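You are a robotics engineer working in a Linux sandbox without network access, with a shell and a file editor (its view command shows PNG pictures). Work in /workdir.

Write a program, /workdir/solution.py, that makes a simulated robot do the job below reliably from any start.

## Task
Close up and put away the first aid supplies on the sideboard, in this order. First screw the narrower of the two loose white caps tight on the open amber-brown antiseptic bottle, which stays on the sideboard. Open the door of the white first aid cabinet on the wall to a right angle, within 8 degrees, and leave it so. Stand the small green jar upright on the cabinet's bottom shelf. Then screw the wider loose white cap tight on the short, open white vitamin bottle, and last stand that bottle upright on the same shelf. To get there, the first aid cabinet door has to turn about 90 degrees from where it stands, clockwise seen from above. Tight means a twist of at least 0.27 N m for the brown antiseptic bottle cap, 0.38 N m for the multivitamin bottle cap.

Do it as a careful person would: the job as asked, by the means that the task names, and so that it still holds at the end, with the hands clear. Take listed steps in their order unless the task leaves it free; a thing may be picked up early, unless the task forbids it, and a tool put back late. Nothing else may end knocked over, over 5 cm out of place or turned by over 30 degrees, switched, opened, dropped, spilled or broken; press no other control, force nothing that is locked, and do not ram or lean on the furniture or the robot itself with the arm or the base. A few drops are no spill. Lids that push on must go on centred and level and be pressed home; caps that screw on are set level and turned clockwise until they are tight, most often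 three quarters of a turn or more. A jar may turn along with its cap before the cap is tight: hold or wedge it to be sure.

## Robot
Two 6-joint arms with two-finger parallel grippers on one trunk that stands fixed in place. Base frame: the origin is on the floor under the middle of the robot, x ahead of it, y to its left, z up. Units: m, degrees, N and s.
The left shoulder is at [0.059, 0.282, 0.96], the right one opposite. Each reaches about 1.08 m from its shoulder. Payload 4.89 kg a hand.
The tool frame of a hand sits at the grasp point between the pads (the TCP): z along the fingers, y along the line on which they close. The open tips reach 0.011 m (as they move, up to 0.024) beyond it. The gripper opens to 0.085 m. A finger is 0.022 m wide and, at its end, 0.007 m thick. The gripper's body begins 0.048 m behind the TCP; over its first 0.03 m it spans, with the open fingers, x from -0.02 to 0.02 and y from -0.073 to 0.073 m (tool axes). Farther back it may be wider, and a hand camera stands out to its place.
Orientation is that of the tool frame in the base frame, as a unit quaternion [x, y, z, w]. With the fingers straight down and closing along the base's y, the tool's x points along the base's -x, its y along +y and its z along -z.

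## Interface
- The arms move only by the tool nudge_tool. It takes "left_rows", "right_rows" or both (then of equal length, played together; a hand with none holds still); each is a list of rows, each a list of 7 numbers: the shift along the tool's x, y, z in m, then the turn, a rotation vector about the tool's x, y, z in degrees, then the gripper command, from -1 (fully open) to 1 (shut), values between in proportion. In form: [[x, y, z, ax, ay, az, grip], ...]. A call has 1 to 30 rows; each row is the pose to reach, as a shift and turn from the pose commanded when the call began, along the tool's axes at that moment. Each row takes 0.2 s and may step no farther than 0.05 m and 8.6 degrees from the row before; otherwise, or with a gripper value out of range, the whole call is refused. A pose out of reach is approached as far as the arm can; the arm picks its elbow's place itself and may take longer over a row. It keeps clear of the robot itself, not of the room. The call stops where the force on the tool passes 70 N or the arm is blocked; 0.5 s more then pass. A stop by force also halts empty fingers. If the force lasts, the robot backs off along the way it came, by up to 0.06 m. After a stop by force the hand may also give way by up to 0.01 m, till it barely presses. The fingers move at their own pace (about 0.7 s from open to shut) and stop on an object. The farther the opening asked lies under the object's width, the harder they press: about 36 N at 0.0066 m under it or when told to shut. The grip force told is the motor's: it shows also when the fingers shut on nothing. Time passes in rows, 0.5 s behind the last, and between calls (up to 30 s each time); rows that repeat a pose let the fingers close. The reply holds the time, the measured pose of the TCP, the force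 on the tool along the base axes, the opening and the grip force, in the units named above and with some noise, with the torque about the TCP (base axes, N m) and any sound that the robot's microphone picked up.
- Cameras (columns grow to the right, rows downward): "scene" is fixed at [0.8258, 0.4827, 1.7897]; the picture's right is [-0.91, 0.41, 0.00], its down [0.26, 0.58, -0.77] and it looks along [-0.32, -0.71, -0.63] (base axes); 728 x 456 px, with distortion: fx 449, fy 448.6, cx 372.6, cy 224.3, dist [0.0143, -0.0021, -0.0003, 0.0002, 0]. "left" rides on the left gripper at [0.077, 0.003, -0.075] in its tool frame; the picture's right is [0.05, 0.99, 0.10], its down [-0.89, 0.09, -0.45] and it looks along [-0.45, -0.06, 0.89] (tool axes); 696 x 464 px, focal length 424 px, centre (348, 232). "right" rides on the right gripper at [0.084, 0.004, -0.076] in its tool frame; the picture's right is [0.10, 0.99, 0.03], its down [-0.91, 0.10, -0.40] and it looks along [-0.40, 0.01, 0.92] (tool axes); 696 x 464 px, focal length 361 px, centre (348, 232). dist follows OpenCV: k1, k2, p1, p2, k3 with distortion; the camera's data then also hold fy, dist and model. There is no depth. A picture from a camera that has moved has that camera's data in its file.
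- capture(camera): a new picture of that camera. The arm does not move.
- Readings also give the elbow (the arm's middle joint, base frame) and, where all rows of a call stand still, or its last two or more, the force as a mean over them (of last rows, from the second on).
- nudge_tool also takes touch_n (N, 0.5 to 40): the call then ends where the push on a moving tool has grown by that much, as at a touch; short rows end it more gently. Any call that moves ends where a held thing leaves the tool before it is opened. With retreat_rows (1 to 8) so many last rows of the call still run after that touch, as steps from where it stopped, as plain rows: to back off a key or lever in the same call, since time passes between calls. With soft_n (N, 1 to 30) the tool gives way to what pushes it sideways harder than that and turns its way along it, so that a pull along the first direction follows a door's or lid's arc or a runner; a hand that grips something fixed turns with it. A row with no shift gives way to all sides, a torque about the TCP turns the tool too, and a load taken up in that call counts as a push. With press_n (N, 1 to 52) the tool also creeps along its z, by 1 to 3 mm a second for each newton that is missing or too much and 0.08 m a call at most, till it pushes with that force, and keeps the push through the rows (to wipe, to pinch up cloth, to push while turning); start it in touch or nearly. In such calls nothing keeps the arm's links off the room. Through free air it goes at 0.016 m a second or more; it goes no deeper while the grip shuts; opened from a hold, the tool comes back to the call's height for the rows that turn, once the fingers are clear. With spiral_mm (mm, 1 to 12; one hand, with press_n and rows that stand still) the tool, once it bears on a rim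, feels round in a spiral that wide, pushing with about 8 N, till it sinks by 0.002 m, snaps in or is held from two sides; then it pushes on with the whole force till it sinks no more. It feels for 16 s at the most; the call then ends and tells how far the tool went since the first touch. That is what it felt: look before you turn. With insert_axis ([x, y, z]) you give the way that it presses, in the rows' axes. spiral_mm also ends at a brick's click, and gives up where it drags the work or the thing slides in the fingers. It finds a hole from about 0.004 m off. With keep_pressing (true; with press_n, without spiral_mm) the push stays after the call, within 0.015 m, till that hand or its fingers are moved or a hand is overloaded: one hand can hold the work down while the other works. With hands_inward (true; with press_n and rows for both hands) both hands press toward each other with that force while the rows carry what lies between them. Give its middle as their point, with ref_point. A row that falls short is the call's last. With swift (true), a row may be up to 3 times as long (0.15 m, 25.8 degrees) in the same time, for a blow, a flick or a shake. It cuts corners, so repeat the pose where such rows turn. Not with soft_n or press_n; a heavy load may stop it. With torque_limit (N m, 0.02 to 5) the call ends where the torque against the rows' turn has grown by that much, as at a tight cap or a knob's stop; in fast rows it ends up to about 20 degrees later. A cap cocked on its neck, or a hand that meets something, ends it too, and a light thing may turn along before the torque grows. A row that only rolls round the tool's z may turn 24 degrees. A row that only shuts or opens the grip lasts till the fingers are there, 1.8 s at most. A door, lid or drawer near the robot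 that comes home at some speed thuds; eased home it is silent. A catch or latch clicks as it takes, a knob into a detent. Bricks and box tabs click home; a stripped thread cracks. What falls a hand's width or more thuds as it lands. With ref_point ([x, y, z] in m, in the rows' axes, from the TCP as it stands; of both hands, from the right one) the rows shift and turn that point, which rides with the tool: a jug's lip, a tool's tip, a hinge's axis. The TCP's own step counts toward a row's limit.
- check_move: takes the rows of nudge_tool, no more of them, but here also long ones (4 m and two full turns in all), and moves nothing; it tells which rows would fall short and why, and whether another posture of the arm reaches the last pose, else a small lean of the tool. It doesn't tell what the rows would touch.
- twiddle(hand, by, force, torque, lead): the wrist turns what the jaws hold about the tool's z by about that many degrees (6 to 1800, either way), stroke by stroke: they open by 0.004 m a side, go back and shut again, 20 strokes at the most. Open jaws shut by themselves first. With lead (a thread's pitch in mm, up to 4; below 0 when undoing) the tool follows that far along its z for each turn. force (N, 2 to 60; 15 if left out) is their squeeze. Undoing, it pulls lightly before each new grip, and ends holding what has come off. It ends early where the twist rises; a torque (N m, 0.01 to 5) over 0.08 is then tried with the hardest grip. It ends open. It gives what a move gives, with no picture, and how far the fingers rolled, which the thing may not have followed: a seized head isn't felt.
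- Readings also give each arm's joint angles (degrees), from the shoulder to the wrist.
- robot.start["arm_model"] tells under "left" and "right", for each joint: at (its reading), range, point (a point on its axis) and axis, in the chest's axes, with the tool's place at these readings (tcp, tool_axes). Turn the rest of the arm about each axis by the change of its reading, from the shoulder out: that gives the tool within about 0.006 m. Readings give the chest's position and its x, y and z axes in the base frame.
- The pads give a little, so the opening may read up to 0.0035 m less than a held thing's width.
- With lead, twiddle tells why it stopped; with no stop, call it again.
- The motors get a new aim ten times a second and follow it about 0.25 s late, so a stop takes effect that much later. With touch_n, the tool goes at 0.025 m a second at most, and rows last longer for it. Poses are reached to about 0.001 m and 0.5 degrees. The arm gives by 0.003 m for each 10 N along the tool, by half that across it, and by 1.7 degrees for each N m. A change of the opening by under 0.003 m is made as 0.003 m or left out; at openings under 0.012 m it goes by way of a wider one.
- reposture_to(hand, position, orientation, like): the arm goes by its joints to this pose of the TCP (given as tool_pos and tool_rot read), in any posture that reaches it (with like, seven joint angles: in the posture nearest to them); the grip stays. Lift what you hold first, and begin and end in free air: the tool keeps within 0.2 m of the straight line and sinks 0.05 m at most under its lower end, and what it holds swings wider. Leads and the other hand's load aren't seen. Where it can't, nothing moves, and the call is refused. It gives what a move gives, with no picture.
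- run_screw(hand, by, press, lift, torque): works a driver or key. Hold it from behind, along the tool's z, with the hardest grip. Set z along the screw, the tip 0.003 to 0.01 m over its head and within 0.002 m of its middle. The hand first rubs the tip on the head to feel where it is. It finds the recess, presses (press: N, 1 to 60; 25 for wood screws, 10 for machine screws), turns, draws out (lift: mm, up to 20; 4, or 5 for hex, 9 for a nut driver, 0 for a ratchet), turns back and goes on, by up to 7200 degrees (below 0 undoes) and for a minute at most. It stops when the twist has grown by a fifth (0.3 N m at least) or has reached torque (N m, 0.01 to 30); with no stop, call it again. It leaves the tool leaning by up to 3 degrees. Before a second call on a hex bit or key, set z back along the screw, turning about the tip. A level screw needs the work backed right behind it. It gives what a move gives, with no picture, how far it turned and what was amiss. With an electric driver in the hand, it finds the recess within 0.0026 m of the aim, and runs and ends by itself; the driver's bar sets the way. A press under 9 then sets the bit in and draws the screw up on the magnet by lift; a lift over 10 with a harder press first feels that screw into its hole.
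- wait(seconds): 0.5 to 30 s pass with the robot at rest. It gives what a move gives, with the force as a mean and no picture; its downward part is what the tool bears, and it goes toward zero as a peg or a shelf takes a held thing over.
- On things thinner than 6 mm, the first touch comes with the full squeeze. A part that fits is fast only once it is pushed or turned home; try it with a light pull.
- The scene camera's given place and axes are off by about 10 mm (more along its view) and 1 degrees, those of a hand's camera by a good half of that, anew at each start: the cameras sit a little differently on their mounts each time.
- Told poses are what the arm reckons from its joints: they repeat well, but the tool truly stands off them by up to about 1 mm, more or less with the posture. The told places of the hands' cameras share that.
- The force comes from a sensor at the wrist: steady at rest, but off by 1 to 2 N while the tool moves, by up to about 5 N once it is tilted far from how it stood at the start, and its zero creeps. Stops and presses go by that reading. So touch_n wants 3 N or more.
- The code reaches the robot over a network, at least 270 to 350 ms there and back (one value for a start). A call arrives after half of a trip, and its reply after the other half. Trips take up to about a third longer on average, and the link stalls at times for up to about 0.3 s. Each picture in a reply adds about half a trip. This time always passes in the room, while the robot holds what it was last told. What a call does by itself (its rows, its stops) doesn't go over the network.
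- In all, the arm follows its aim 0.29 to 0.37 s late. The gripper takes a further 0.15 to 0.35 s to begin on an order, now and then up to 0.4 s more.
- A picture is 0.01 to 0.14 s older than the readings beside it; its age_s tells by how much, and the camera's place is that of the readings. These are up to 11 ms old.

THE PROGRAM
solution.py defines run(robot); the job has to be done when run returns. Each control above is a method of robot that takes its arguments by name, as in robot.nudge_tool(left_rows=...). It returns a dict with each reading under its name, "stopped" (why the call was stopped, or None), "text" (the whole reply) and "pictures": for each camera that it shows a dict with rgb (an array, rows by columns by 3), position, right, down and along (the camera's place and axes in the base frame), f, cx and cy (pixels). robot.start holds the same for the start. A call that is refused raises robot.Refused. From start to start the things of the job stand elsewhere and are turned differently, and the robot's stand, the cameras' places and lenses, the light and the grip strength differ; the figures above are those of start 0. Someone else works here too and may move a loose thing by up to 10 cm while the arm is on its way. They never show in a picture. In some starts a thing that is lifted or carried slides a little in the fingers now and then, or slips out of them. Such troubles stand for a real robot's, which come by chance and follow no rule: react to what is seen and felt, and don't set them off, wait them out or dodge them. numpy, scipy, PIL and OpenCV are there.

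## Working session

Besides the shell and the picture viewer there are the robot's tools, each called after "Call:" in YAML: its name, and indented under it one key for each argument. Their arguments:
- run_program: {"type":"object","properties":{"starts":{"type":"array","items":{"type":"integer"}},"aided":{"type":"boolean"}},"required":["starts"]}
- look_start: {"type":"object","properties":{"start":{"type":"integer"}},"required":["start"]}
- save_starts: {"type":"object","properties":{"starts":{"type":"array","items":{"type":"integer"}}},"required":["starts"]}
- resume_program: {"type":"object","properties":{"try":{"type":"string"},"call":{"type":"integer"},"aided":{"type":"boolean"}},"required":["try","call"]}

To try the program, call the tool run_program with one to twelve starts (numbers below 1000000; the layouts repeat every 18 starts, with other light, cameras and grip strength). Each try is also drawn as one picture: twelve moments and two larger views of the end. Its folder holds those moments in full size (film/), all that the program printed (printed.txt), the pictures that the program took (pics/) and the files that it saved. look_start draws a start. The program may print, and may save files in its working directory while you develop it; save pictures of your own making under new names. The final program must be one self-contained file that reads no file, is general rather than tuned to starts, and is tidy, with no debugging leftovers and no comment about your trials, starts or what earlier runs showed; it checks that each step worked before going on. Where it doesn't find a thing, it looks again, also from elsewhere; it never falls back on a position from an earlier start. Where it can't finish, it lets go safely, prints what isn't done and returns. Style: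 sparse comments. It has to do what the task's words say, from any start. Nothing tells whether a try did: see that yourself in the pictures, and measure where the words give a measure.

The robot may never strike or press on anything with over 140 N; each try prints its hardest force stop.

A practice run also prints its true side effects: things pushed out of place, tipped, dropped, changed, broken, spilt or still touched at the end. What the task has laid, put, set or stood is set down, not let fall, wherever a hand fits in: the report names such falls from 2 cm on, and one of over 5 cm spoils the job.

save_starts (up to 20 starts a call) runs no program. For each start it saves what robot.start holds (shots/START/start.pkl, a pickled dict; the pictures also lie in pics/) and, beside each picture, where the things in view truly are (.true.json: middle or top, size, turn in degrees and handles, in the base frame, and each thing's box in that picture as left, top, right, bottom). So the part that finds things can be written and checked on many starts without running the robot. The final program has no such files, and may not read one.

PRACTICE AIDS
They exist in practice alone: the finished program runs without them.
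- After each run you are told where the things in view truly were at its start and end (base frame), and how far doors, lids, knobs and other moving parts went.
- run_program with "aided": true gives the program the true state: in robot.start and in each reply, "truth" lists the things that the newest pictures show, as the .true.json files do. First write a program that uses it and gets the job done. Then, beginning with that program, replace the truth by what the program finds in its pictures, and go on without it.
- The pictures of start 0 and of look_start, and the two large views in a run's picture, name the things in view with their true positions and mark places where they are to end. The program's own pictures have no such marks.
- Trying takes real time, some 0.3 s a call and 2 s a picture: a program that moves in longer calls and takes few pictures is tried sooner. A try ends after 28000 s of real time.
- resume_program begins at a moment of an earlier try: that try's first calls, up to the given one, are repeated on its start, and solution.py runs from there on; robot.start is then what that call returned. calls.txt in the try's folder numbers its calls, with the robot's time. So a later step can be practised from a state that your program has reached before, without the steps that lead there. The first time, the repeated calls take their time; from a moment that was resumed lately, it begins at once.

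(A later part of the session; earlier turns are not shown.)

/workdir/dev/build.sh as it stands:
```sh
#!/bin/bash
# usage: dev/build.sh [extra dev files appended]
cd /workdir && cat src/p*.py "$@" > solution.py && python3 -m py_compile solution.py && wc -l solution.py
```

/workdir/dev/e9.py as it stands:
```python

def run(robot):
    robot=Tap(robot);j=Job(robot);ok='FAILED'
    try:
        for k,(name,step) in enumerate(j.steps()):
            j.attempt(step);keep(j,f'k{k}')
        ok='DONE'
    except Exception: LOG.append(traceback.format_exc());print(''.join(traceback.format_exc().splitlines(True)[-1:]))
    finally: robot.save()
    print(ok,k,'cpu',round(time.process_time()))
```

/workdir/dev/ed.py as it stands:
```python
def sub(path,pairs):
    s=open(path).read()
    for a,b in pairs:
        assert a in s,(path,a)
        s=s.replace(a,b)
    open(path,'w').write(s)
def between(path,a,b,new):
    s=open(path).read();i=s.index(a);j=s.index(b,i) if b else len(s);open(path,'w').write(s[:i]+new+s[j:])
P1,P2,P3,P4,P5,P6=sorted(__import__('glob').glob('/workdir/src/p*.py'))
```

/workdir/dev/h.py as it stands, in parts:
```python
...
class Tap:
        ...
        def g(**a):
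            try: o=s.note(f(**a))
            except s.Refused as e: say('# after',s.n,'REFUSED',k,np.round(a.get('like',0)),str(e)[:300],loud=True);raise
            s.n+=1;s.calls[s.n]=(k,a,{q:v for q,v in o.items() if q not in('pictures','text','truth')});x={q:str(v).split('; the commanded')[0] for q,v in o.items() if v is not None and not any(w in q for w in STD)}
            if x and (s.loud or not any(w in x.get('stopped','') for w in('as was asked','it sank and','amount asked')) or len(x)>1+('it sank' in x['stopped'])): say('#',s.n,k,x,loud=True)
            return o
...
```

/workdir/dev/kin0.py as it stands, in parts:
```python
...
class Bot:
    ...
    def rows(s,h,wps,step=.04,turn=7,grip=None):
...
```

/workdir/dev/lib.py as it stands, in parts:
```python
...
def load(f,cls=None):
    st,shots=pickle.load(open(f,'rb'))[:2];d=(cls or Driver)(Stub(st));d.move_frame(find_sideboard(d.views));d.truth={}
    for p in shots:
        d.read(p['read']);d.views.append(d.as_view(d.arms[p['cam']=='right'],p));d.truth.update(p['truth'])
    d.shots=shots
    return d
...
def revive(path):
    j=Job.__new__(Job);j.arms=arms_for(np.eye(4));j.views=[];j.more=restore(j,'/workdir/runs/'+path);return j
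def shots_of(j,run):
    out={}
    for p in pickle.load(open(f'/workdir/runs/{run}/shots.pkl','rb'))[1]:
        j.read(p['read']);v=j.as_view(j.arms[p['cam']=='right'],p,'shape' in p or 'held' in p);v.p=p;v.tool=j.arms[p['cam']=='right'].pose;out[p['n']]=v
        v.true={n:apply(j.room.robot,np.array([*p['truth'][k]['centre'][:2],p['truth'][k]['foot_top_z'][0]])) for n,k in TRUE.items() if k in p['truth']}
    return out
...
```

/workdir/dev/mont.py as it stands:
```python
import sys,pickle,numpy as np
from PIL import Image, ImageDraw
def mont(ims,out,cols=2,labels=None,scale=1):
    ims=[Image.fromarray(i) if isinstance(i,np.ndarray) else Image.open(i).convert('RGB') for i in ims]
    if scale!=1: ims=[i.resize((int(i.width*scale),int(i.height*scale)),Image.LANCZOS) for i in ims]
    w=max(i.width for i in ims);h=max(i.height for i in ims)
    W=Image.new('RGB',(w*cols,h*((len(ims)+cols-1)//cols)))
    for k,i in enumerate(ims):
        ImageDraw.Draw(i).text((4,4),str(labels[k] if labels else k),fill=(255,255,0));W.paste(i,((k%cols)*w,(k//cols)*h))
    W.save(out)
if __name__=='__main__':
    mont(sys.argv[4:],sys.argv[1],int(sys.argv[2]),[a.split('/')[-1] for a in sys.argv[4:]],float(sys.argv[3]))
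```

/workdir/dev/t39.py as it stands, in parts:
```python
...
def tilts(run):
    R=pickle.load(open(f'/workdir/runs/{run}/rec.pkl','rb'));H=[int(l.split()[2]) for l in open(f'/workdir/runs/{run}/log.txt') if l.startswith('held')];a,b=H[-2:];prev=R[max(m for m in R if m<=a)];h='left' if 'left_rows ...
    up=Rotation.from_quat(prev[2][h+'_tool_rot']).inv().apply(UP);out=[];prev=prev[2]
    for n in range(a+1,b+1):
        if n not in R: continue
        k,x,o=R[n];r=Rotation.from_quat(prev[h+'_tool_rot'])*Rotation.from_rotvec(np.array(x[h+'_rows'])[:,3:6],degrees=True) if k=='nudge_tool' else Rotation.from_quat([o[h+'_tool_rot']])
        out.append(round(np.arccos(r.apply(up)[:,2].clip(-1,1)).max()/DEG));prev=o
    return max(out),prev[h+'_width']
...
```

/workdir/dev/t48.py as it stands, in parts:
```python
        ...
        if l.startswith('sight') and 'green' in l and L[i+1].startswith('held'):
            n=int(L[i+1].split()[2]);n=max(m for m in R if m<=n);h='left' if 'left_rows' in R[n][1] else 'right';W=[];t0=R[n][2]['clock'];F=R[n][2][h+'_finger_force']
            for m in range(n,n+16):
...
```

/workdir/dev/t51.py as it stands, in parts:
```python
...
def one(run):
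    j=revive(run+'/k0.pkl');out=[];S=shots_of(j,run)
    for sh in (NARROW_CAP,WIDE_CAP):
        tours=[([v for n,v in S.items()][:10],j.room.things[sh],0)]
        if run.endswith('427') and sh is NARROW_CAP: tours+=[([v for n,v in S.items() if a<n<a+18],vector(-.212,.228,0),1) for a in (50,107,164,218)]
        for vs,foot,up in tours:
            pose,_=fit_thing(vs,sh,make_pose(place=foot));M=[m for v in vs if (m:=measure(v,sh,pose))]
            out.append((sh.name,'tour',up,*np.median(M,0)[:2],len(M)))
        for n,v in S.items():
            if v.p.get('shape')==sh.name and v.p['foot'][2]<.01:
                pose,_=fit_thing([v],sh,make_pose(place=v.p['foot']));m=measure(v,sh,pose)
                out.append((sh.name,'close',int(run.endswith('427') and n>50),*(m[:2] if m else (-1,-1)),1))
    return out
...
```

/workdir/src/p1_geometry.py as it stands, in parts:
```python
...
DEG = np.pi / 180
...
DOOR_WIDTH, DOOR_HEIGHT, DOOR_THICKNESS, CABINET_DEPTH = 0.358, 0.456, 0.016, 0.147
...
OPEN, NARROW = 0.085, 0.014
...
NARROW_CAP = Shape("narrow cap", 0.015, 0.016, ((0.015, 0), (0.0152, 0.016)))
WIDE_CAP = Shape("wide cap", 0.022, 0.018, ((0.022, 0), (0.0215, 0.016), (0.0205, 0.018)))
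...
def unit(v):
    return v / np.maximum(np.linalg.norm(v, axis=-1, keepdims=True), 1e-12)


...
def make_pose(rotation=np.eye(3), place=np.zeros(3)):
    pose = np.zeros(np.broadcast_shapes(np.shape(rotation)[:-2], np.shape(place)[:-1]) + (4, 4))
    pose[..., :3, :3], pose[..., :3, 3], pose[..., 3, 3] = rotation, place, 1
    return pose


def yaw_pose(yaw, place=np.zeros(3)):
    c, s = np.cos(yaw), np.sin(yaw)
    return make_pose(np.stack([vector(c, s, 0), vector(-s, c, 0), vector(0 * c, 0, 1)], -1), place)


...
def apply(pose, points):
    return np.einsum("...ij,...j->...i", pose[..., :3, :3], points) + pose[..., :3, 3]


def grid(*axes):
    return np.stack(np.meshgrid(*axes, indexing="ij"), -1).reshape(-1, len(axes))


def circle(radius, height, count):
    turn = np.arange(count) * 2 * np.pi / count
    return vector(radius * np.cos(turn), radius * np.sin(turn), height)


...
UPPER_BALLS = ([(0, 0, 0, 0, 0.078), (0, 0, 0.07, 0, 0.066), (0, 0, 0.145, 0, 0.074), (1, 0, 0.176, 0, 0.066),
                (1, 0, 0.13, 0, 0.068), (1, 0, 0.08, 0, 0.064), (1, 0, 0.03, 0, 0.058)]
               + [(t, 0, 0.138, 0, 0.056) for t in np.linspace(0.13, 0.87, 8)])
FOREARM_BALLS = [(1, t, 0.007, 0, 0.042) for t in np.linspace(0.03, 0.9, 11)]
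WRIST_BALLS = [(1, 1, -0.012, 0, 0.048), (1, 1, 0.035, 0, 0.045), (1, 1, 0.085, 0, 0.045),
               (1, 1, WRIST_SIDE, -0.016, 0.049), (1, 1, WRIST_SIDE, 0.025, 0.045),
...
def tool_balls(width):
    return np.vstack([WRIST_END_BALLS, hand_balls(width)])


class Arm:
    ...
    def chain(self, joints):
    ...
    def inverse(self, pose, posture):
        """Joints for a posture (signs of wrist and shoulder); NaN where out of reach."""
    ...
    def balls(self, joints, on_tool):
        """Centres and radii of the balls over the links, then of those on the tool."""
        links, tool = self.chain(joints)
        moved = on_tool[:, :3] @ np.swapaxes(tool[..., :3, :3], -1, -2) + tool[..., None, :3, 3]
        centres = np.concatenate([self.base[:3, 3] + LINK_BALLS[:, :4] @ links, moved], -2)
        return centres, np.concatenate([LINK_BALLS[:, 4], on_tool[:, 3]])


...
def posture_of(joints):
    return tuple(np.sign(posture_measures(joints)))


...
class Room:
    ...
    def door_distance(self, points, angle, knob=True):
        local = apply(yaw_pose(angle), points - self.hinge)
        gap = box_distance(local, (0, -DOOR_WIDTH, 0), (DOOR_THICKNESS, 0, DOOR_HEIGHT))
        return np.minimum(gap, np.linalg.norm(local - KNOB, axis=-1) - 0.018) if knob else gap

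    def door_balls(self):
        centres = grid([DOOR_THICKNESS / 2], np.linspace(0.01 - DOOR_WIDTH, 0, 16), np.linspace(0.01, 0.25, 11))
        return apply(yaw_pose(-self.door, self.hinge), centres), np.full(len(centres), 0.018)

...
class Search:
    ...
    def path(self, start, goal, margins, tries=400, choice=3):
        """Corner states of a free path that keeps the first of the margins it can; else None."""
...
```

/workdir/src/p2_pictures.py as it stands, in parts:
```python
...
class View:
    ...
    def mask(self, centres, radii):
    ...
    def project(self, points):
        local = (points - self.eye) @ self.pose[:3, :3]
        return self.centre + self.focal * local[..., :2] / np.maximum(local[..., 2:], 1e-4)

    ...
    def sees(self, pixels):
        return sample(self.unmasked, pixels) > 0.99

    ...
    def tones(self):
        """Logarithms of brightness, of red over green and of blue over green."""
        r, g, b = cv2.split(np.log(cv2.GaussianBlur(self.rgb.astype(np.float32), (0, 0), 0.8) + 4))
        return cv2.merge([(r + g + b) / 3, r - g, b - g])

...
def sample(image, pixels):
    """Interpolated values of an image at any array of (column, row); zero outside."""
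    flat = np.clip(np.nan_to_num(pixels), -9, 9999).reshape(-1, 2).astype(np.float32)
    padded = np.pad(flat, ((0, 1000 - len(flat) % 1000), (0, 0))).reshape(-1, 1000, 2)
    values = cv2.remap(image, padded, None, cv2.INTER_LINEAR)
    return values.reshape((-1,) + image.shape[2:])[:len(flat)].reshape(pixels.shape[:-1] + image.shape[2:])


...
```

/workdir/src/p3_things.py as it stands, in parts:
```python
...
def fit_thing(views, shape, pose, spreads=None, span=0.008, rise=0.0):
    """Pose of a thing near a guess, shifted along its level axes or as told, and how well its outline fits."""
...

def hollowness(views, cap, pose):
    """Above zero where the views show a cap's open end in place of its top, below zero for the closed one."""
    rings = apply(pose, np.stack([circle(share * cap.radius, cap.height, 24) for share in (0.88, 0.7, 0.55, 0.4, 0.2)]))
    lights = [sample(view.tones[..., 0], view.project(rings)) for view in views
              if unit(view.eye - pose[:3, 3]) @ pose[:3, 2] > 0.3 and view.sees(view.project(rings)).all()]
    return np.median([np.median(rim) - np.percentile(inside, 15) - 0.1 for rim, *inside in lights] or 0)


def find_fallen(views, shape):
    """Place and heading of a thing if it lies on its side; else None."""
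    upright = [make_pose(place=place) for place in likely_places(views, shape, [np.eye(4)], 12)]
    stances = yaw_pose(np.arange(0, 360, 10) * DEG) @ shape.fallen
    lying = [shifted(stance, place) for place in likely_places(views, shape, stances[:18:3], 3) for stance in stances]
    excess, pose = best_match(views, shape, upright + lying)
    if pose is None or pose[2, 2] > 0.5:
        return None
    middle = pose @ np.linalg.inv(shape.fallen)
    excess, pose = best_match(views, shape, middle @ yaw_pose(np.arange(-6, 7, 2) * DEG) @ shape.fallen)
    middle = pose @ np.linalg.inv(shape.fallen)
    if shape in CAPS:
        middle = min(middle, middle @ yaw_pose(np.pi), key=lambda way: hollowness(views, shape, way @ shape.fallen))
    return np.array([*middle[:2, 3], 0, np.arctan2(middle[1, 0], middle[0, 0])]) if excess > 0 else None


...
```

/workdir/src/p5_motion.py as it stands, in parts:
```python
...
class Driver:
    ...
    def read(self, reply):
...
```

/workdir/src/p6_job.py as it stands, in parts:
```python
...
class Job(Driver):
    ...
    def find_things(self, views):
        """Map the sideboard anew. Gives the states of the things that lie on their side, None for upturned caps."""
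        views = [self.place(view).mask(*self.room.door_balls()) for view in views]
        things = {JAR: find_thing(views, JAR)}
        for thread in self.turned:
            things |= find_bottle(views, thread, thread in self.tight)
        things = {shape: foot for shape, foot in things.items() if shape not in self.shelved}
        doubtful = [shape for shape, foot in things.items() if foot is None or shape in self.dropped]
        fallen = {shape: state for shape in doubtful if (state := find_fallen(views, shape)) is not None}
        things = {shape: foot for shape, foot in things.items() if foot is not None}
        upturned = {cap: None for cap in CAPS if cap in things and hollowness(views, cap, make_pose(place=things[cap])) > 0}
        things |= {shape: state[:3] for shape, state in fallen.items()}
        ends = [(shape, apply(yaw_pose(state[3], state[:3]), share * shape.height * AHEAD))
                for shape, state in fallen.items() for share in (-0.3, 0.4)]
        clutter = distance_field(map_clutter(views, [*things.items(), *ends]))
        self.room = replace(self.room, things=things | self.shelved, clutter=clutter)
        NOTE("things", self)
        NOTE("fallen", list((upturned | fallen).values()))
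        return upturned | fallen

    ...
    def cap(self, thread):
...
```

```bash
cd /workdir/dev; python3 - <<'EOF'
from lib import *
run='046_start415';j=revive(f'{run}/r.pkl');R=pickle.load(open(f'/workdir/runs/{run}/rec.pkl','rb'));j.room=replace(j.room,door=91.9*DEG)
arm=j.arms[0];print(j.room.hinge,arm.base[:3,3])
for n in (63,64):
    j.read(R[n-1][2]);rows=np.array(R[n][1]['left_rows']);P=arm.pose@make_pose(Rotation.from_rotvec(rows[:,3:6],degrees=True).as_matrix(),rows[:,:3]);Q=arm.inverse(P,posture_of(arm.joints))
    for q in Q[::3]:
        c,r=arm.balls(q,tool_balls(NARROW));g=j.room.door_distance(c,j.room.door)-r;k=g.argmin();print(n,(q/DEG).round(),k,(g[k]*1e3).round(),(apply(yaw_pose(j.room.door),c[k]-j.room.hinge)*1e3).round())
print(len(UPPER_BALLS))
def measure(v,sh,pose):
    rings=np.stack([circle(s*sh.radius,sh.height,24) for s in (.2,.4,.55,.7,.85)])
    px=v.project(apply(pose,rings));facing=unit(v.eye-pose[:3,3])@pose[:3,2]
    if not v.sees(px).all() or facing<.3: return None
    L=sample(v.tones[...,0],px);return round(float(L[:4].std()),2)
for run,sh,T in (('046_start415',WIDE_CAP,[(28,50,(-.33,.159,0,None)),(66,88,(-.3284,.1625,0,2.3038)),(102,125,(-.326,.164,0,None)),(139,162,(-.3278,.1632,0,-.8029))]),('045_start427',NARROW_CAP,[(34,52,(-.1852,.1608,0,-1.3963))])):
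    j=revive(f'{run}/r.pkl');S=shots_of(j,run)
    for a,b,st in T:
        vs=[v.mask(*j.room.door_balls()) for n,v in S.items() if a<n<b]
        for pose in ([make_pose(place=st[:3])] if st[3] is None else [yaw_pose(st[3]+t,st[:3])@sh.fallen for t in (0,np.pi)]):
            pose=fit_thing(vs,sh,pose)[0];print(a,[m for v in vs if (m:=measure(v,sh,pose)) is not None],round(hollowness(vs,sh,pose),2))
EOF
```

```text
[-0.147   0.4275  0.322 ] [-0.9767  0.6287  0.1532]Traceback (most recent call last):
  File "<stdin>", line 5, in <module>
KeyError: 62
```

```bash
cd /workdir/dev; cat > t53.py <<'EOF'
from lib import *
run='046_start415';j=revive(f'{run}/r.pkl');R=pickle.load(open(f'/workdir/runs/{run}/rec.pkl','rb'));j.room=replace(j.room,door=91.9*DEG)
arm=j.arms[0]
for m,n in ((61,63),(63,64)):
    j.read(R[m][2]);rows=np.array(R[n][1]['left_rows']);P=arm.pose@make_pose(Rotation.from_rotvec(rows[:,3:6],degrees=True).as_matrix(),rows[:,:3]);Q=arm.inverse(P,posture_of(arm.joints))
    for q in Q[:16:3]:
        c,r=arm.balls(q,tool_balls(NARROW));g=j.room.door_distance(c,j.room.door)-r;k=g.argmin();print(n,(q/DEG).round(),k,(g[k]*1e3).round(),(apply(yaw_pose(j.room.door),c[k]-j.room.hinge)*1e3).round())
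print(len(UPPER_BALLS))
def measure(v,sh,pose):
    rings=np.stack([circle(s*sh.radius,sh.height,24) for s in (.2,.4,.55,.7,.85)])
    px=v.project(apply(pose,rings));facing=unit(v.eye-pose[:3,3])@pose[:3,2]
    if not v.sees(px).all() or facing<.3: return None
    L=sample(v.tones[...,0],px);return round(float(L[:4].std()),2)
for run,sh,T in (('046_start415',WIDE_CAP,[(28,50,(-.33,.159,0,None)),(66,88,(-.3284,.1625,0,2.3038)),(102,125,(-.326,.164,0,None)),(139,162,(-.3278,.1632,0,-.8029))]),('045_start427',NARROW_CAP,[(34,52,(-.1852,.1608,0,-1.3963))])):
    j=revive(f'{run}/r.pkl');S=shots_of(j,run)
    for a,b,st in T:
        vs=[v.mask(*j.room.door_balls()) for n,v in S.items() if a<n<b]
        for pose in ([make_pose(place=st[:3])] if st[3] is None else [yaw_pose(st[3]+t,st[:3])@sh.fallen for t in (0,np.pi)]):
            pose=fit_thing(vs,sh,pose)[0];print(a,[m for v in vs if (m:=measure(v,sh,pose)) is not None],round(hollowness(vs,sh,pose),2))
EOF
python3 t53.py; grep -l "leant" ../runs/*/log.txt | wc -l
```

```text
63 [ 20.  34. 108. 183.  67. 155.] 32 41.0 [  89. -341.  -53.]
63 [ 20.  30. 107. 178.  67. 155.] 32 26.0 [  89. -341.  -17.]
63 [ 20.  27. 106. 173.  67. 155.] 27 19.0 [ -18. -382.  -56.]
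64 [ 20.  26. 106. 172.  67. 154.] 27 11.0 [ -17. -383.  -47.]
64 [ 20.  25. 107. 172.  69. 146.] 27 12.0 [ -16. -390.  -45.]
64 [ 21.  24. 107. 172.  70. 140.] 27 14.0 [ -15. -395.  -43.]
64 [ 21.  24. 108. 172.  70. 136.] 27 14.0 [ -13. -399.  -40.]
64 [ 21.  22. 109. 172.  72. 128.] 27 16.0 [ -11. -408.  -33.]
64 [ 22.  21. 109. 172.  72. 126.] 27 17.0 [  -9. -412.  -28.]
15
28 [0.31, 0.27, 0.14, 0.23, 0.14, 0.14, 0.14] 0.27
66 [0.33, 0.37, 0.16, 0.12, 0.13, 0.14] -0.0
66 [0.07] -0.02
102 [0.23, 0.3, 0.1, 0.27, 0.15, 0.13, 0.16] 0.33
139 [0.07] -0.06
139 [0.41, 0.35, 0.26, 0.16, 0.1] 0.68
34 [0.11] 0.11
34 [0.3, 0.09] 0.51
5
```

```bash
cd /workdir/dev; grep "leant" ../runs/*/log.txt | cut -c1-140; python3 - <<'EOF'
from lib import *
run='046_start415';j=revive(f'{run}/r.pkl');R=pickle.load(open(f'/workdir/runs/{run}/rec.pkl','rb'));j.room=replace(j.room,door=91.9*DEG)
arm=j.arms[0]
D=apply(yaw_pose(-j.room.door,j.room.hinge),grid([0,DOOR_THICKNESS],[-DOOR_WIDTH],[0]))
j.read(R[63][2]);rows=np.array(R[64][1]['left_rows']);P=arm.pose@make_pose(Rotation.from_rotvec(rows[:,3:6],degrees=True).as_matrix(),rows[:,:3]);Q=arm.inverse(P,posture_of(arm.joints))
for q in Q[::3]:
    L,_=arm.chain(q);w=arm.base[:3,3]+L[0]+L[1];f=unit(L[1]);c,r=arm.balls(q,tool_balls(NARROW));g=j.room.door_distance(c,j.room.door)-r
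    print(((D-w)@np.array([f,L[2],np.cross(f,L[2])]).T*1e3).round().tolist(),g.argmin(),(g.min()*1e3).round())
print(R[64][2].keys())
EOF
```

```text
../runs/024_start0/log.txt:# 223 nudge_tool {'the right forearm leant on something, up to 5 N': ''}
../runs/024_start11/log.txt:# 98 nudge_tool {'stopped': 'stopped in row 2 (left hand): the arm was blocked (forearm on something outside)', 
../runs/024_start11/log.txt:# 135 nudge_tool {'the left forearm leant on something, up to 19 N': '', 'stops so far': '7, the hardest at 116 
../runs/024_start11/log.txt:# 136 nudge_tool {'stopped': 'stopped in row 3 (left hand): the arm was blocked (forearm on something outside)',
../runs/024_start11/log.txt:# 150 nudge_tool {'the right forearm leant on something, up to 14 N': '', 'hardest press of base, trunk or arm s
../runs/029_start312/log.txt:# 277 nudge_tool {'stopped': 'stopped in row 8 (left hand): the arm was blocked (forearm on something outside)'
../runs/029_start312/log.txt:# 280 nudge_tool {'stopped': 'stopped in row 7 (left hand): the arm was blocked (forearm on something outside)'
../runs/029_start313/log.txt:# 123 nudge_tool {'stopped': 'stopped in row 12 (right hand): the arm was blocked (upper arm on something outsi
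../runs/029_start313/log.txt:# 124 nudge_tool {'the right upper arm leant on something, up to 18 N': ''}
../runs/029_start313/log.txt:# 165 nudge_tool {'stopped': 'stopped in row 12 (right hand): the arm was blocked (upper arm on something outsi
../runs/029_start313/log.txt:# 166 nudge_tool {'the right upper arm leant on something, up to 35 N': ''}
../runs/046_start415/log.txt:# 64 nudge_tool {'the left forearm leant on something, up to 4 N': ''}
[[-10.0, 45.0, -54.0], [-7.0, 60.0, -57.0]] 27 11.0
[[-4.0, 42.0, -56.0], [-1.0, 57.0, -59.0]] 27 12.0
[[1.0, 39.0, -58.0], [4.0, 54.0, -61.0]] 27 14.0
[[6.0, 37.0, -59.0], [9.0, 52.0, -61.0]] 27 14.0
[[17.0, 31.0, -58.0], [21.0, 46.0, -61.0]] 27 16.0
[[23.0, 28.0, -57.0], [27.0, 43.0, -60.0]] 27 17.0
[[50.0, 14.0, -45.0], [54.0, 29.0, -48.0]] 26 24.0
[[78.0, -0.0, -30.0], [82.0, 15.0, -34.0]] 26 34.0
[[90.0, -4.0, -20.0], [95.0, 11.0, -23.0]] 26 39.0
dict_keys(['stopped', 'clock', 'left_tool_pos', 'left_tool_rot', 'left_force', 'left_torque', 'left_width', 'left_finger_force', 'left_joint angles', 'left_elbow', 'right_tool_pos', 'right_tool_rot', 'right_force', 'right_torque', 'right_width', 'right_finger_force', 'right_joint angles', 'right_elbow', "left joints allow a turn about the tool's z of", 'the left forearm leant on something, up to 4 N', 'chest position', 'chest axes'])
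```

```bash
cd /workdir/dev; cat > t54.py <<'EOF'
from lib import *
import re
out=[]
for run in sorted(os.listdir('/workdir/runs')):
    if run[:3] not in sys.argv[1:] or not os.path.exists(f'/workdir/runs/{run}/k5.pkl'): continue
    j=revive(f'{run}/k5.pkl');R=pickle.load(open(f'/workdir/runs/{run}/rec.pkl','rb'));n0=int(re.search(r'kept k4 call (\d+)',open(f'/workdir/runs/{run}/log.txt').read())[1]);ns=sorted(R)
    for m,n in zip(ns,ns[1:]):
        k,a,o=R[n]
        if n<=n0 or k!='nudge_tool': continue
        arm=j.arms['right_rows' in a];j.read(R[m][2]);rows=np.array(a[arm.name+'_rows']);P=arm.pose@make_pose(Rotation.from_rotvec(rows[:,3:6],degrees=True).as_matrix(),rows[:,:3]);Q=arm.inverse(P,posture_of(arm.joints));Q=Q[np.isfinite(Q).all(1)]
        if not len(Q): continue
        c,r=arm.balls(Q,tool_balls(NARROW));g=(np.minimum(j.room.door_distance(c,j.room.door),1)-r)[:,:33]
        out.append((round(g.min()*1e3),int(g.min(0).argmin()),run[4:],n))
print(sorted(out)[:14])
EOF
python3 t54.py 030 043 044
```

```text
[(9, 32, 'start399', 97), (10, 32, 'start420', 190), (13, 15, 'start352', 300), (13, 20, 'start333', 124), (13, 23, 'start333', 125), (14, 6, 'start352', 152), (14, 6, 'start352', 153), (14, 6, 'start402', 162), (14, 6, 'start402', 163), (14, 6, 'start420', 164), (14, 6, 'start420', 165), (14, 15, 'start352', 302), (14, 22, 'start398', 114), (15, 32, 'start420', 191)]
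```

```bash
cd /workdir/dev && python3 - <<'EOF'
from ed import *
between(P3,"def hollowness(","def find_fallen(",'''def shading(views, cap, pose, unseen=0.0):
    """How unevenly a cap's top is lit in this pose: hardly at all, unless it is really the open end."""
    disc = apply(pose, np.vstack([circle(share * cap.radius, cap.height, 24) for share in (0.2, 0.4, 0.55, 0.7)]))
    facing = [view for view in views if unit(view.eye - pose[:3, 3]) @ pose[:3, 2] > 0.3]
    return np.median([sample(view.tones[..., 0], view.project(disc)).std()
                      for view in facing if view.sees(view.project(disc)).all()] or unseen)


''')
sub(P3,[("hollowness(views, shape, way @ shape.fallen)","shading(views, shape, way @ shape.fallen, 0.11)")])
sub(P6,[("hollowness(views, cap, make_pose(place=things[cap])) > 0}","shading(views, cap, make_pose(place=things[cap])) > 0.05}")])
sub(P1,[("(1, 1, -0.012, 0, 0.048), (1, 1, 0.035, 0, 0.045)","(1, 1, -0.01, 0, 0.053), (1, 1, 0.035, 0, 0.053)")])
sub('t51.py',[("""            out.append((sh.name,'tour',up,*np.median(M,0)[:2],len(M)))""","""            out.append((sh.name,'tour',up,shading(vs,sh,pose),0,len(M)))""")])
EOF
OMP_NUM_THREADS=1 python3 t51.py 030 043 044 029 | grep tour; cat mockall.sh; cd ..; dev/build.sh dev/h.py dev/e9.py
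```

```text
('narrow cap', 'tour', 0) 41 std [0.007 0.011 0.016] rim [0. 0. 0.] n 6.0
('narrow cap', 'tour', 1) 4 std [0.076 0.146 0.182] rim [0. 0. 0.] n 5.0
('wide cap', 'tour', 0) 41 std [0.006 0.01  0.033] rim [0. 0. 0.] n 4.0
#!/bin/bash
cd /workdir/dev; export OMP_NUM_THREADS=1 OPENBLAS_NUM_THREADS=1
(python3 t17.py ${1:-0 6 10 1 2 3 4 5 8} > /tmp/m1.txt 2>&1 &  python3 t17.py ${2:-7 9 11 12 13 14 15 16 17} > /tmp/m2.txt 2>&1; wait); grep -hE "cpu|rror|Trouble:|NoWay:" /tmp/m1.txt /tmp/m2.txt | cut -c1-70 | tr '\n' ';'
2191 solution.py
```

```bash
cd /workdir && timeout 1500 dev/mockall.sh
```

```text
Still running in the background as job /tmp/bash_jobs.1000/1d782870d8ee (pid 22005).
```

```bash
cd /workdir && sed -n 110,320p src/p2_pictures.py
```

```text
    partner = unlike.argmin(1)
    best, second = np.partition(unlike, 1, axis=1)[:, :2].T
    miss, depth, _ = cross_rays(a.eye, a.rays(pixels_a), b.eye, b.rays(pixels_b[partner]))
    good = ((unlike.argmin(0)[partner] == np.arange(len(partner))) & (best < 0.72 * second)
            & (np.abs(miss) < 0.04) & (depth > 0.15) & (depth < 2.5))
    return pixels_a[good], pixels_b[partner[good]]


def calibrate(views):
    """How each hand camera truly sits on its mount, and the points that the views agree on."""
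    pairs = [(a, b, *match(a, b)) for a, b in itertools.combinations(views, 2)]
    pairs = [pair for pair in pairs if len(pair[2]) > 8]
    if len(pairs) < 3:
        raise Trouble("the pictures have too little in common")
    expected = np.tile([0.006] * 3 + [0.01] * 3, 2)

    def mounts(x):
        return {"left": small_pose(x[:6]), "right": small_pose(x[6:])}

    def crossings(x):
        mount = mounts(x)
        for a, b, pixels_a, pixels_b in pairs:
            at_a, at_b = a.pose @ mount[a.camera], b.pose @ mount[b.camera]
            yield cross_rays(at_a[:3, 3], a.rays(pixels_a, at_a), at_b[:3, 3], b.rays(pixels_b, at_b))

    def errors(x):
        return np.concatenate([400 * miss for miss, _, _ in crossings(x)] + [0.4 * x / expected])

    x = np.zeros(12)
    for scale in (3, 1, 0.5):
        x = least_squares(errors, x, loss="cauchy", f_scale=scale, x_scale=expected, ftol=1e-6).x
    return mounts(x), np.concatenate([point[np.abs(miss) < 0.002] for miss, _, point in crossings(x)])


def edge_strength(view, points, normals):
    """Change of tone across an outline, one value per point; NaN where it is not in view."""
    pixels = view.project(points)
    step = unit(view.project(points + 0.001 * normals) - pixels)
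    change = np.linalg.norm(sample(view.tones, pixels + step) - sample(view.tones, pixels - step), axis=-1)
    return np.where(view.sees(pixels + 2 * step) & view.sees(pixels - 2 * step), change, np.nan)


def edge_score(view, points, normals):
    return np.nan_to_num(np.tanh(4 * edge_strength(view, points, normals)) - 0.25)


def edge_offsets(view, points, normals):
    """For each point: how far out the nearby edge lies, its strength, and the size of a pixel."""
    pixel = np.linalg.norm(points - view.eye, axis=1) / view.focal
    step = np.maximum(0.5 * pixel, 0.0002)
    across = points[:, None] + (np.arange(-7, 8) * step[:, None])[..., None] * normals[:, None]
    profile = edge_strength(view, across, normals[:, None])
    peak = np.nan_to_num(profile).argmax(1)
    before, top, after = np.take_along_axis(profile, np.clip(peak, 1, 13)[:, None] + (-1, 0, 1), 1).T
    offset = (peak - 7 + 0.5 * (after - before) / (np.abs(2 * top - before - after) + 1e-6)) * step
    strength = (top - profile.min(1)) * (np.abs(peak - 7) < 7)
    return np.nan_to_num(offset), strength, pixel


def fit_edges(outlines, motions):
    """Amounts of small motions that lay outlines on the edges seen, and the share that agrees.

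    An outline is (view, points, normals); `motions` gives each point's velocity for each motion.
    """
    offset, strength, pixel = map(np.concatenate, zip(*(edge_offsets(*outline) for outline in outlines)))
    slopes = np.vstack([np.sum(motions(points) * normals[:, None], -1) for _, points, normals in outlines])
    slopes = np.column_stack([slopes, np.ones(len(slopes))])
    noise = np.hypot(0.6 * pixel, 0.0003)
    clear = ramp(np.nan_to_num(strength), 0.03, 0.12)
    amounts = np.zeros(slopes.shape[1])
    for scale in (3, 2, 1, 1, 1):
        weight = clear / (noise ** 2 + ((offset - slopes @ amounts) / scale) ** 2)
        normal = slopes.T * weight @ slopes + np.eye(len(amounts)) / 0.001 ** 2
        amounts = np.linalg.solve(normal, slopes.T * weight @ offset)
    agrees = clear * (np.abs(offset - slopes @ amounts) < 2 * noise)
    return amounts[:-1], agrees.sum() / (np.isfinite(strength).sum() + 10)


# ---------------------------------------------------------------- sideboard and cabinet

def find_sideboard(views):
    """Rough pose of the sideboard's back right corner: where its box covers the most wood."""
    eyes, rays, votes = [], [], []
    for view in views:
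        pixels = grid(np.arange(5, view.rgb.shape[1], 12), np.arange(5, view.rgb.shape[0], 12))
        pixels = pixels[view.sees(pixels)]
        tones = sample(cv2.medianBlur(view.tones, 5), pixels)
        warmth = 2 * tones[:, 1] - tones[:, 2]
        votes.append(ramp(warmth - np.percentile(warmth, 20), 0.15, 0.45) - 0.35)
        rays.append(view.rays(pixels))
        eyes.append(np.broadcast_to(view.eye, rays[-1].shape))
    eyes, rays, votes = map(np.concatenate, (eyes, rays, votes))

    def best_end(yaw, wall, ends):
        eye, ray = apply(yaw_pose(-yaw), eyes), apply(yaw_pose(-yaw), rays) + 1e-9
        deep = np.sort((np.array([[wall - TABLE_DEPTH], [wall]]) - eye[:, 0]) / ray[:, 0], 0)
        high = np.sort((np.array([[0.05], [USUAL_TABLE_HEIGHT]]) - eye[:, 2]) / ray[:, 2], 0)
        span = np.array([np.maximum(np.maximum(deep[0], high[0]), 0), np.minimum(deep[1], high[1])])
        hit = span[0] < span[1]
        along = np.sort(eye[hit, 1] + span[:, hit] * ray[hit, 1], 0)
        scores = ((along[1] > ends[:, None]) & (along[0] < ends[:, None] + TABLE_LENGTH)) @ votes[hit]
        return scores.max(), yaw, wall, ends[scores.argmax()]

    score, yaw, wall, end = 0, 0, 1, 0
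    for turn, far, aside, count in ((1.5, 0.4, 1.4, 41), (0.12, 0.06, 0.1, 17)):
        steps = np.linspace(-1, 1, count)
        score, yaw, wall, end = max(best_end(a, b, end + aside * steps)
                                    for a, b in grid(yaw + turn * steps, wall + far * steps[::2]))
    if score < 100 or score < 0.6 * np.maximum(votes, 0).sum():
        raise Trouble("the sideboard is not in sight")
    return yaw_pose(yaw) @ make_pose(place=(wall, end, USUAL_TABLE_HEIGHT))


def refine_sideboard(views, points):
    """Exact pose of the sideboard's corner within the rough room frame."""
    over = (box_distance(points, (-TABLE_DEPTH, 0, -0.05), (0, TABLE_LENGTH, 0.05)) < 0)
    heights = points[over, 2]
    if len(heights) < 30:
        raise Trouble("the sideboard's top shows too little detail")
    level = heights[(np.abs(heights - heights[:, None]) < 0.002).sum(1).argmax()]
    level = np.median(heights[np.abs(heights - level) < 0.003])
    back, end = vector(0, np.linspace(0.01, 0.9, 60), 0), vector(np.linspace(-0.4, -0.01, 30), 0, 0)
    outline = np.vstack([back, end, back - TABLE_DEPTH * AHEAD])
    normals = np.repeat([AHEAD, LEFT, AHEAD], [60, 30, 60], 0)
    weights = np.repeat([1, 1, 0.2], [60, 30, 60])

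    def score(tries):
        moved = apply(yaw_pose(tries[:, :1], vector(tries[:, 1:2], tries[:, 2:], level)), outline)
        return sum(edge_score(v, moved, normals) @ weights for v in views)

    yaw, x, y = scan(score, np.zeros(3), ((0.09, 0.06, 0), 0.003), ((0, 0, 0.07), 0.002),
                     ((0.004, 0.003, 0.003), 0.001))
    return yaw_pose(yaw, (x, y, level))


def door_outline(hinge, angle, view):
    """The view, with points and outward normals of the door's face and knob as seen in it."""
    pose = yaw_pose(-angle, hinge)
    eye = apply(np.linalg.inv(pose), view.eye)
    face = DOOR_THICKNESS * (eye[0] > 0)
    across, high = np.linspace(-DOOR_WIDTH + 0.01, -0.01, 40), np.linspace(0.01, DOOR_HEIGHT - 0.01, 40)
    points = np.vstack([vector(face, across, 0), vector(face, across, DOOR_HEIGHT),
                        vector(face, -DOOR_WIDTH, high), vector(face, 0, high)])
    tangents = np.repeat([-LEFT, LEFT, UP, -UP], 40, 0) * -np.sign(eye[0])
    normals = unit(np.cross(tangents, eye - points))
    if eye[0] < 0:
        aside = unit(np.cross(eye - KNOB, UP))
        rim = circle(1, 0, 60)[:, :2] @ [aside, unit(np.cross(eye - KNOB, aside))]
        points, normals = np.vstack([points, KNOB + KNOB_RADIUS * rim]), np.vstack([normals, rim])
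    return view, apply(pose, points), normals @ pose[:3, :3].T


def find_cabinet(views):
    """Foot of the hinge of the shut door that bears the green lettering."""
    spots = grid([-CABINET_DEPTH], np.linspace(-0.5, 1.5, 500), np.linspace(0.4, 1.2, 200)).reshape(500, 200, 3)
    green, seen = 0, 0.1
    for view in views:
        tint = view.tones[..., 1] + view.tones[..., 2]
        pixels = view.project(spots)
        green = green + sample(ramp(cv2.blur(tint, (41, 41)) - tint, 0.06, 0.16), pixels) * view.sees(pixels)
        seen = seen + view.sees(pixels)
    band = ndimage.uniform_filter(green / seen, (47, 7)) - ndimage.uniform_filter(green / seen, (47, 35))
    if band.max() < 0.06:
        raise Trouble("the first aid cabinet is not in sight")
    hinge = spots.reshape(-1, 3)[band.argmax()] - LETTERING
    outlines = [door_outline(hinge, 0, view) for view in views]

    def score(tries):
        return sum(edge_score(view, points + tries[:, None], normals).sum(1) for view, points, normals in outlines)

    hinge = hinge + scan(score, np.zeros(3), ((0, 0.06, 0.01), 0.001))
    shift, agreement = fit_edges([door_outline(hinge, 0, view) for view in views], lambda _: np.eye(3)[1:])
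    DEBUG.append((band.max() * 100, agreement, spots.reshape(-1, 3)[band.argmax()] - LETTERING))
    if agreement < 0.3:
        raise Trouble("the cabinet's outline is unclear")
    return hinge + (0, *shift)


def find_door_angle(view, hinge, expected):
    """Angle at which the door's free edges show. A shut door is told from the carcass by its knob."""
    edges, knob, near = slice(120), slice(160, None), max(expected, 14 * DEG)
    for low, high, part in ((near - 6 * DEG, near + 6 * DEG, edges), (8 * DEG, 106 * DEG, edges), (0, 8 * DEG, knob)):
        angles = np.arange(low, high, 0.2 * DEG)
        outlines = [(view, points[part], normals[part])
                    for _, points, normals in (door_outline(hinge, angle, view) for angle in angles)]
        best = np.argmax([edge_score(*outline).sum() for outline in outlines])
        offset, strength, pixel = edge_offsets(*outlines[best])
        agrees = ramp(np.nan_to_num(strength), 0.03, 0.1) * (np.abs(offset) < 2.5 * pixel)
        if agrees.sum() > 0.55 * (np.isfinite(strength).sum() + 10):
            return angles[best]
    raise Trouble("the door's outline is unclear")


def shelf_contents(view, hinge):
    """Boxes round the stretches of the bottom shelf that show coloured things or are not in view."""
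    across = np.arange(2 * PANEL - DOOR_WIDTH, 0, 0.002)
    pixels = view.project(hinge + vector(0.06, across[:, None], np.arange(0.025, 0.09, 0.002)))
    seen, tint = view.sees(pixels), sample(cv2.blur(view.tones, (3, 3)), pixels)[..., 1:]
    if seen.mean() < 0.5:
        raise Trouble("the bottom shelf is not in view")
    coloured = seen & (np.linalg.norm(tint - np.median(tint[seen], 0), axis=-1) > 0.2)
    taken = ndimage.binary_dilation((coloured.mean(1) > 0.1) | (seen.mean(1) < 0.3), iterations=2)
    return tuple(((0.05, across[part.start], 0), (1, across[part.stop - 1], 0.125))
                 for part, in ndimage.find_objects(ndimage.label(taken)[0]))
```

```bash
cat /tmp/bash_jobs.1000/1d782870d8ee/stdout; echo; grep -c -i trouble /tmp/m1.txt /tmp/m2.txt
```

```text
0 cpu 105 sim 486 134;6 cpu 117 sim 575 157;10 cpu 133 sim 608 162;1 cpu 59 sim 363 110;2 cpu 71 sim 358 109;3 cpu 76 sim 354 105;4 cpu 82 sim 405 120;5 cpu 86 sim 365 107;8 cpu 70 sim 349 104;7 cpu 123 sim 530 148;9 cpu 83 sim 388 116;11 cpu 82 sim 384 113;12 cpu 73 sim 371 111;13 cpu 66 sim 355 105;14 cpu 75 sim 359 109;15 cpu 76 sim 354 106;16 cpu 87 sim 362 107;17 cpu 78 sim 412 125;
/tmp/m1.txt:0
/tmp/m2.txt:0
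```

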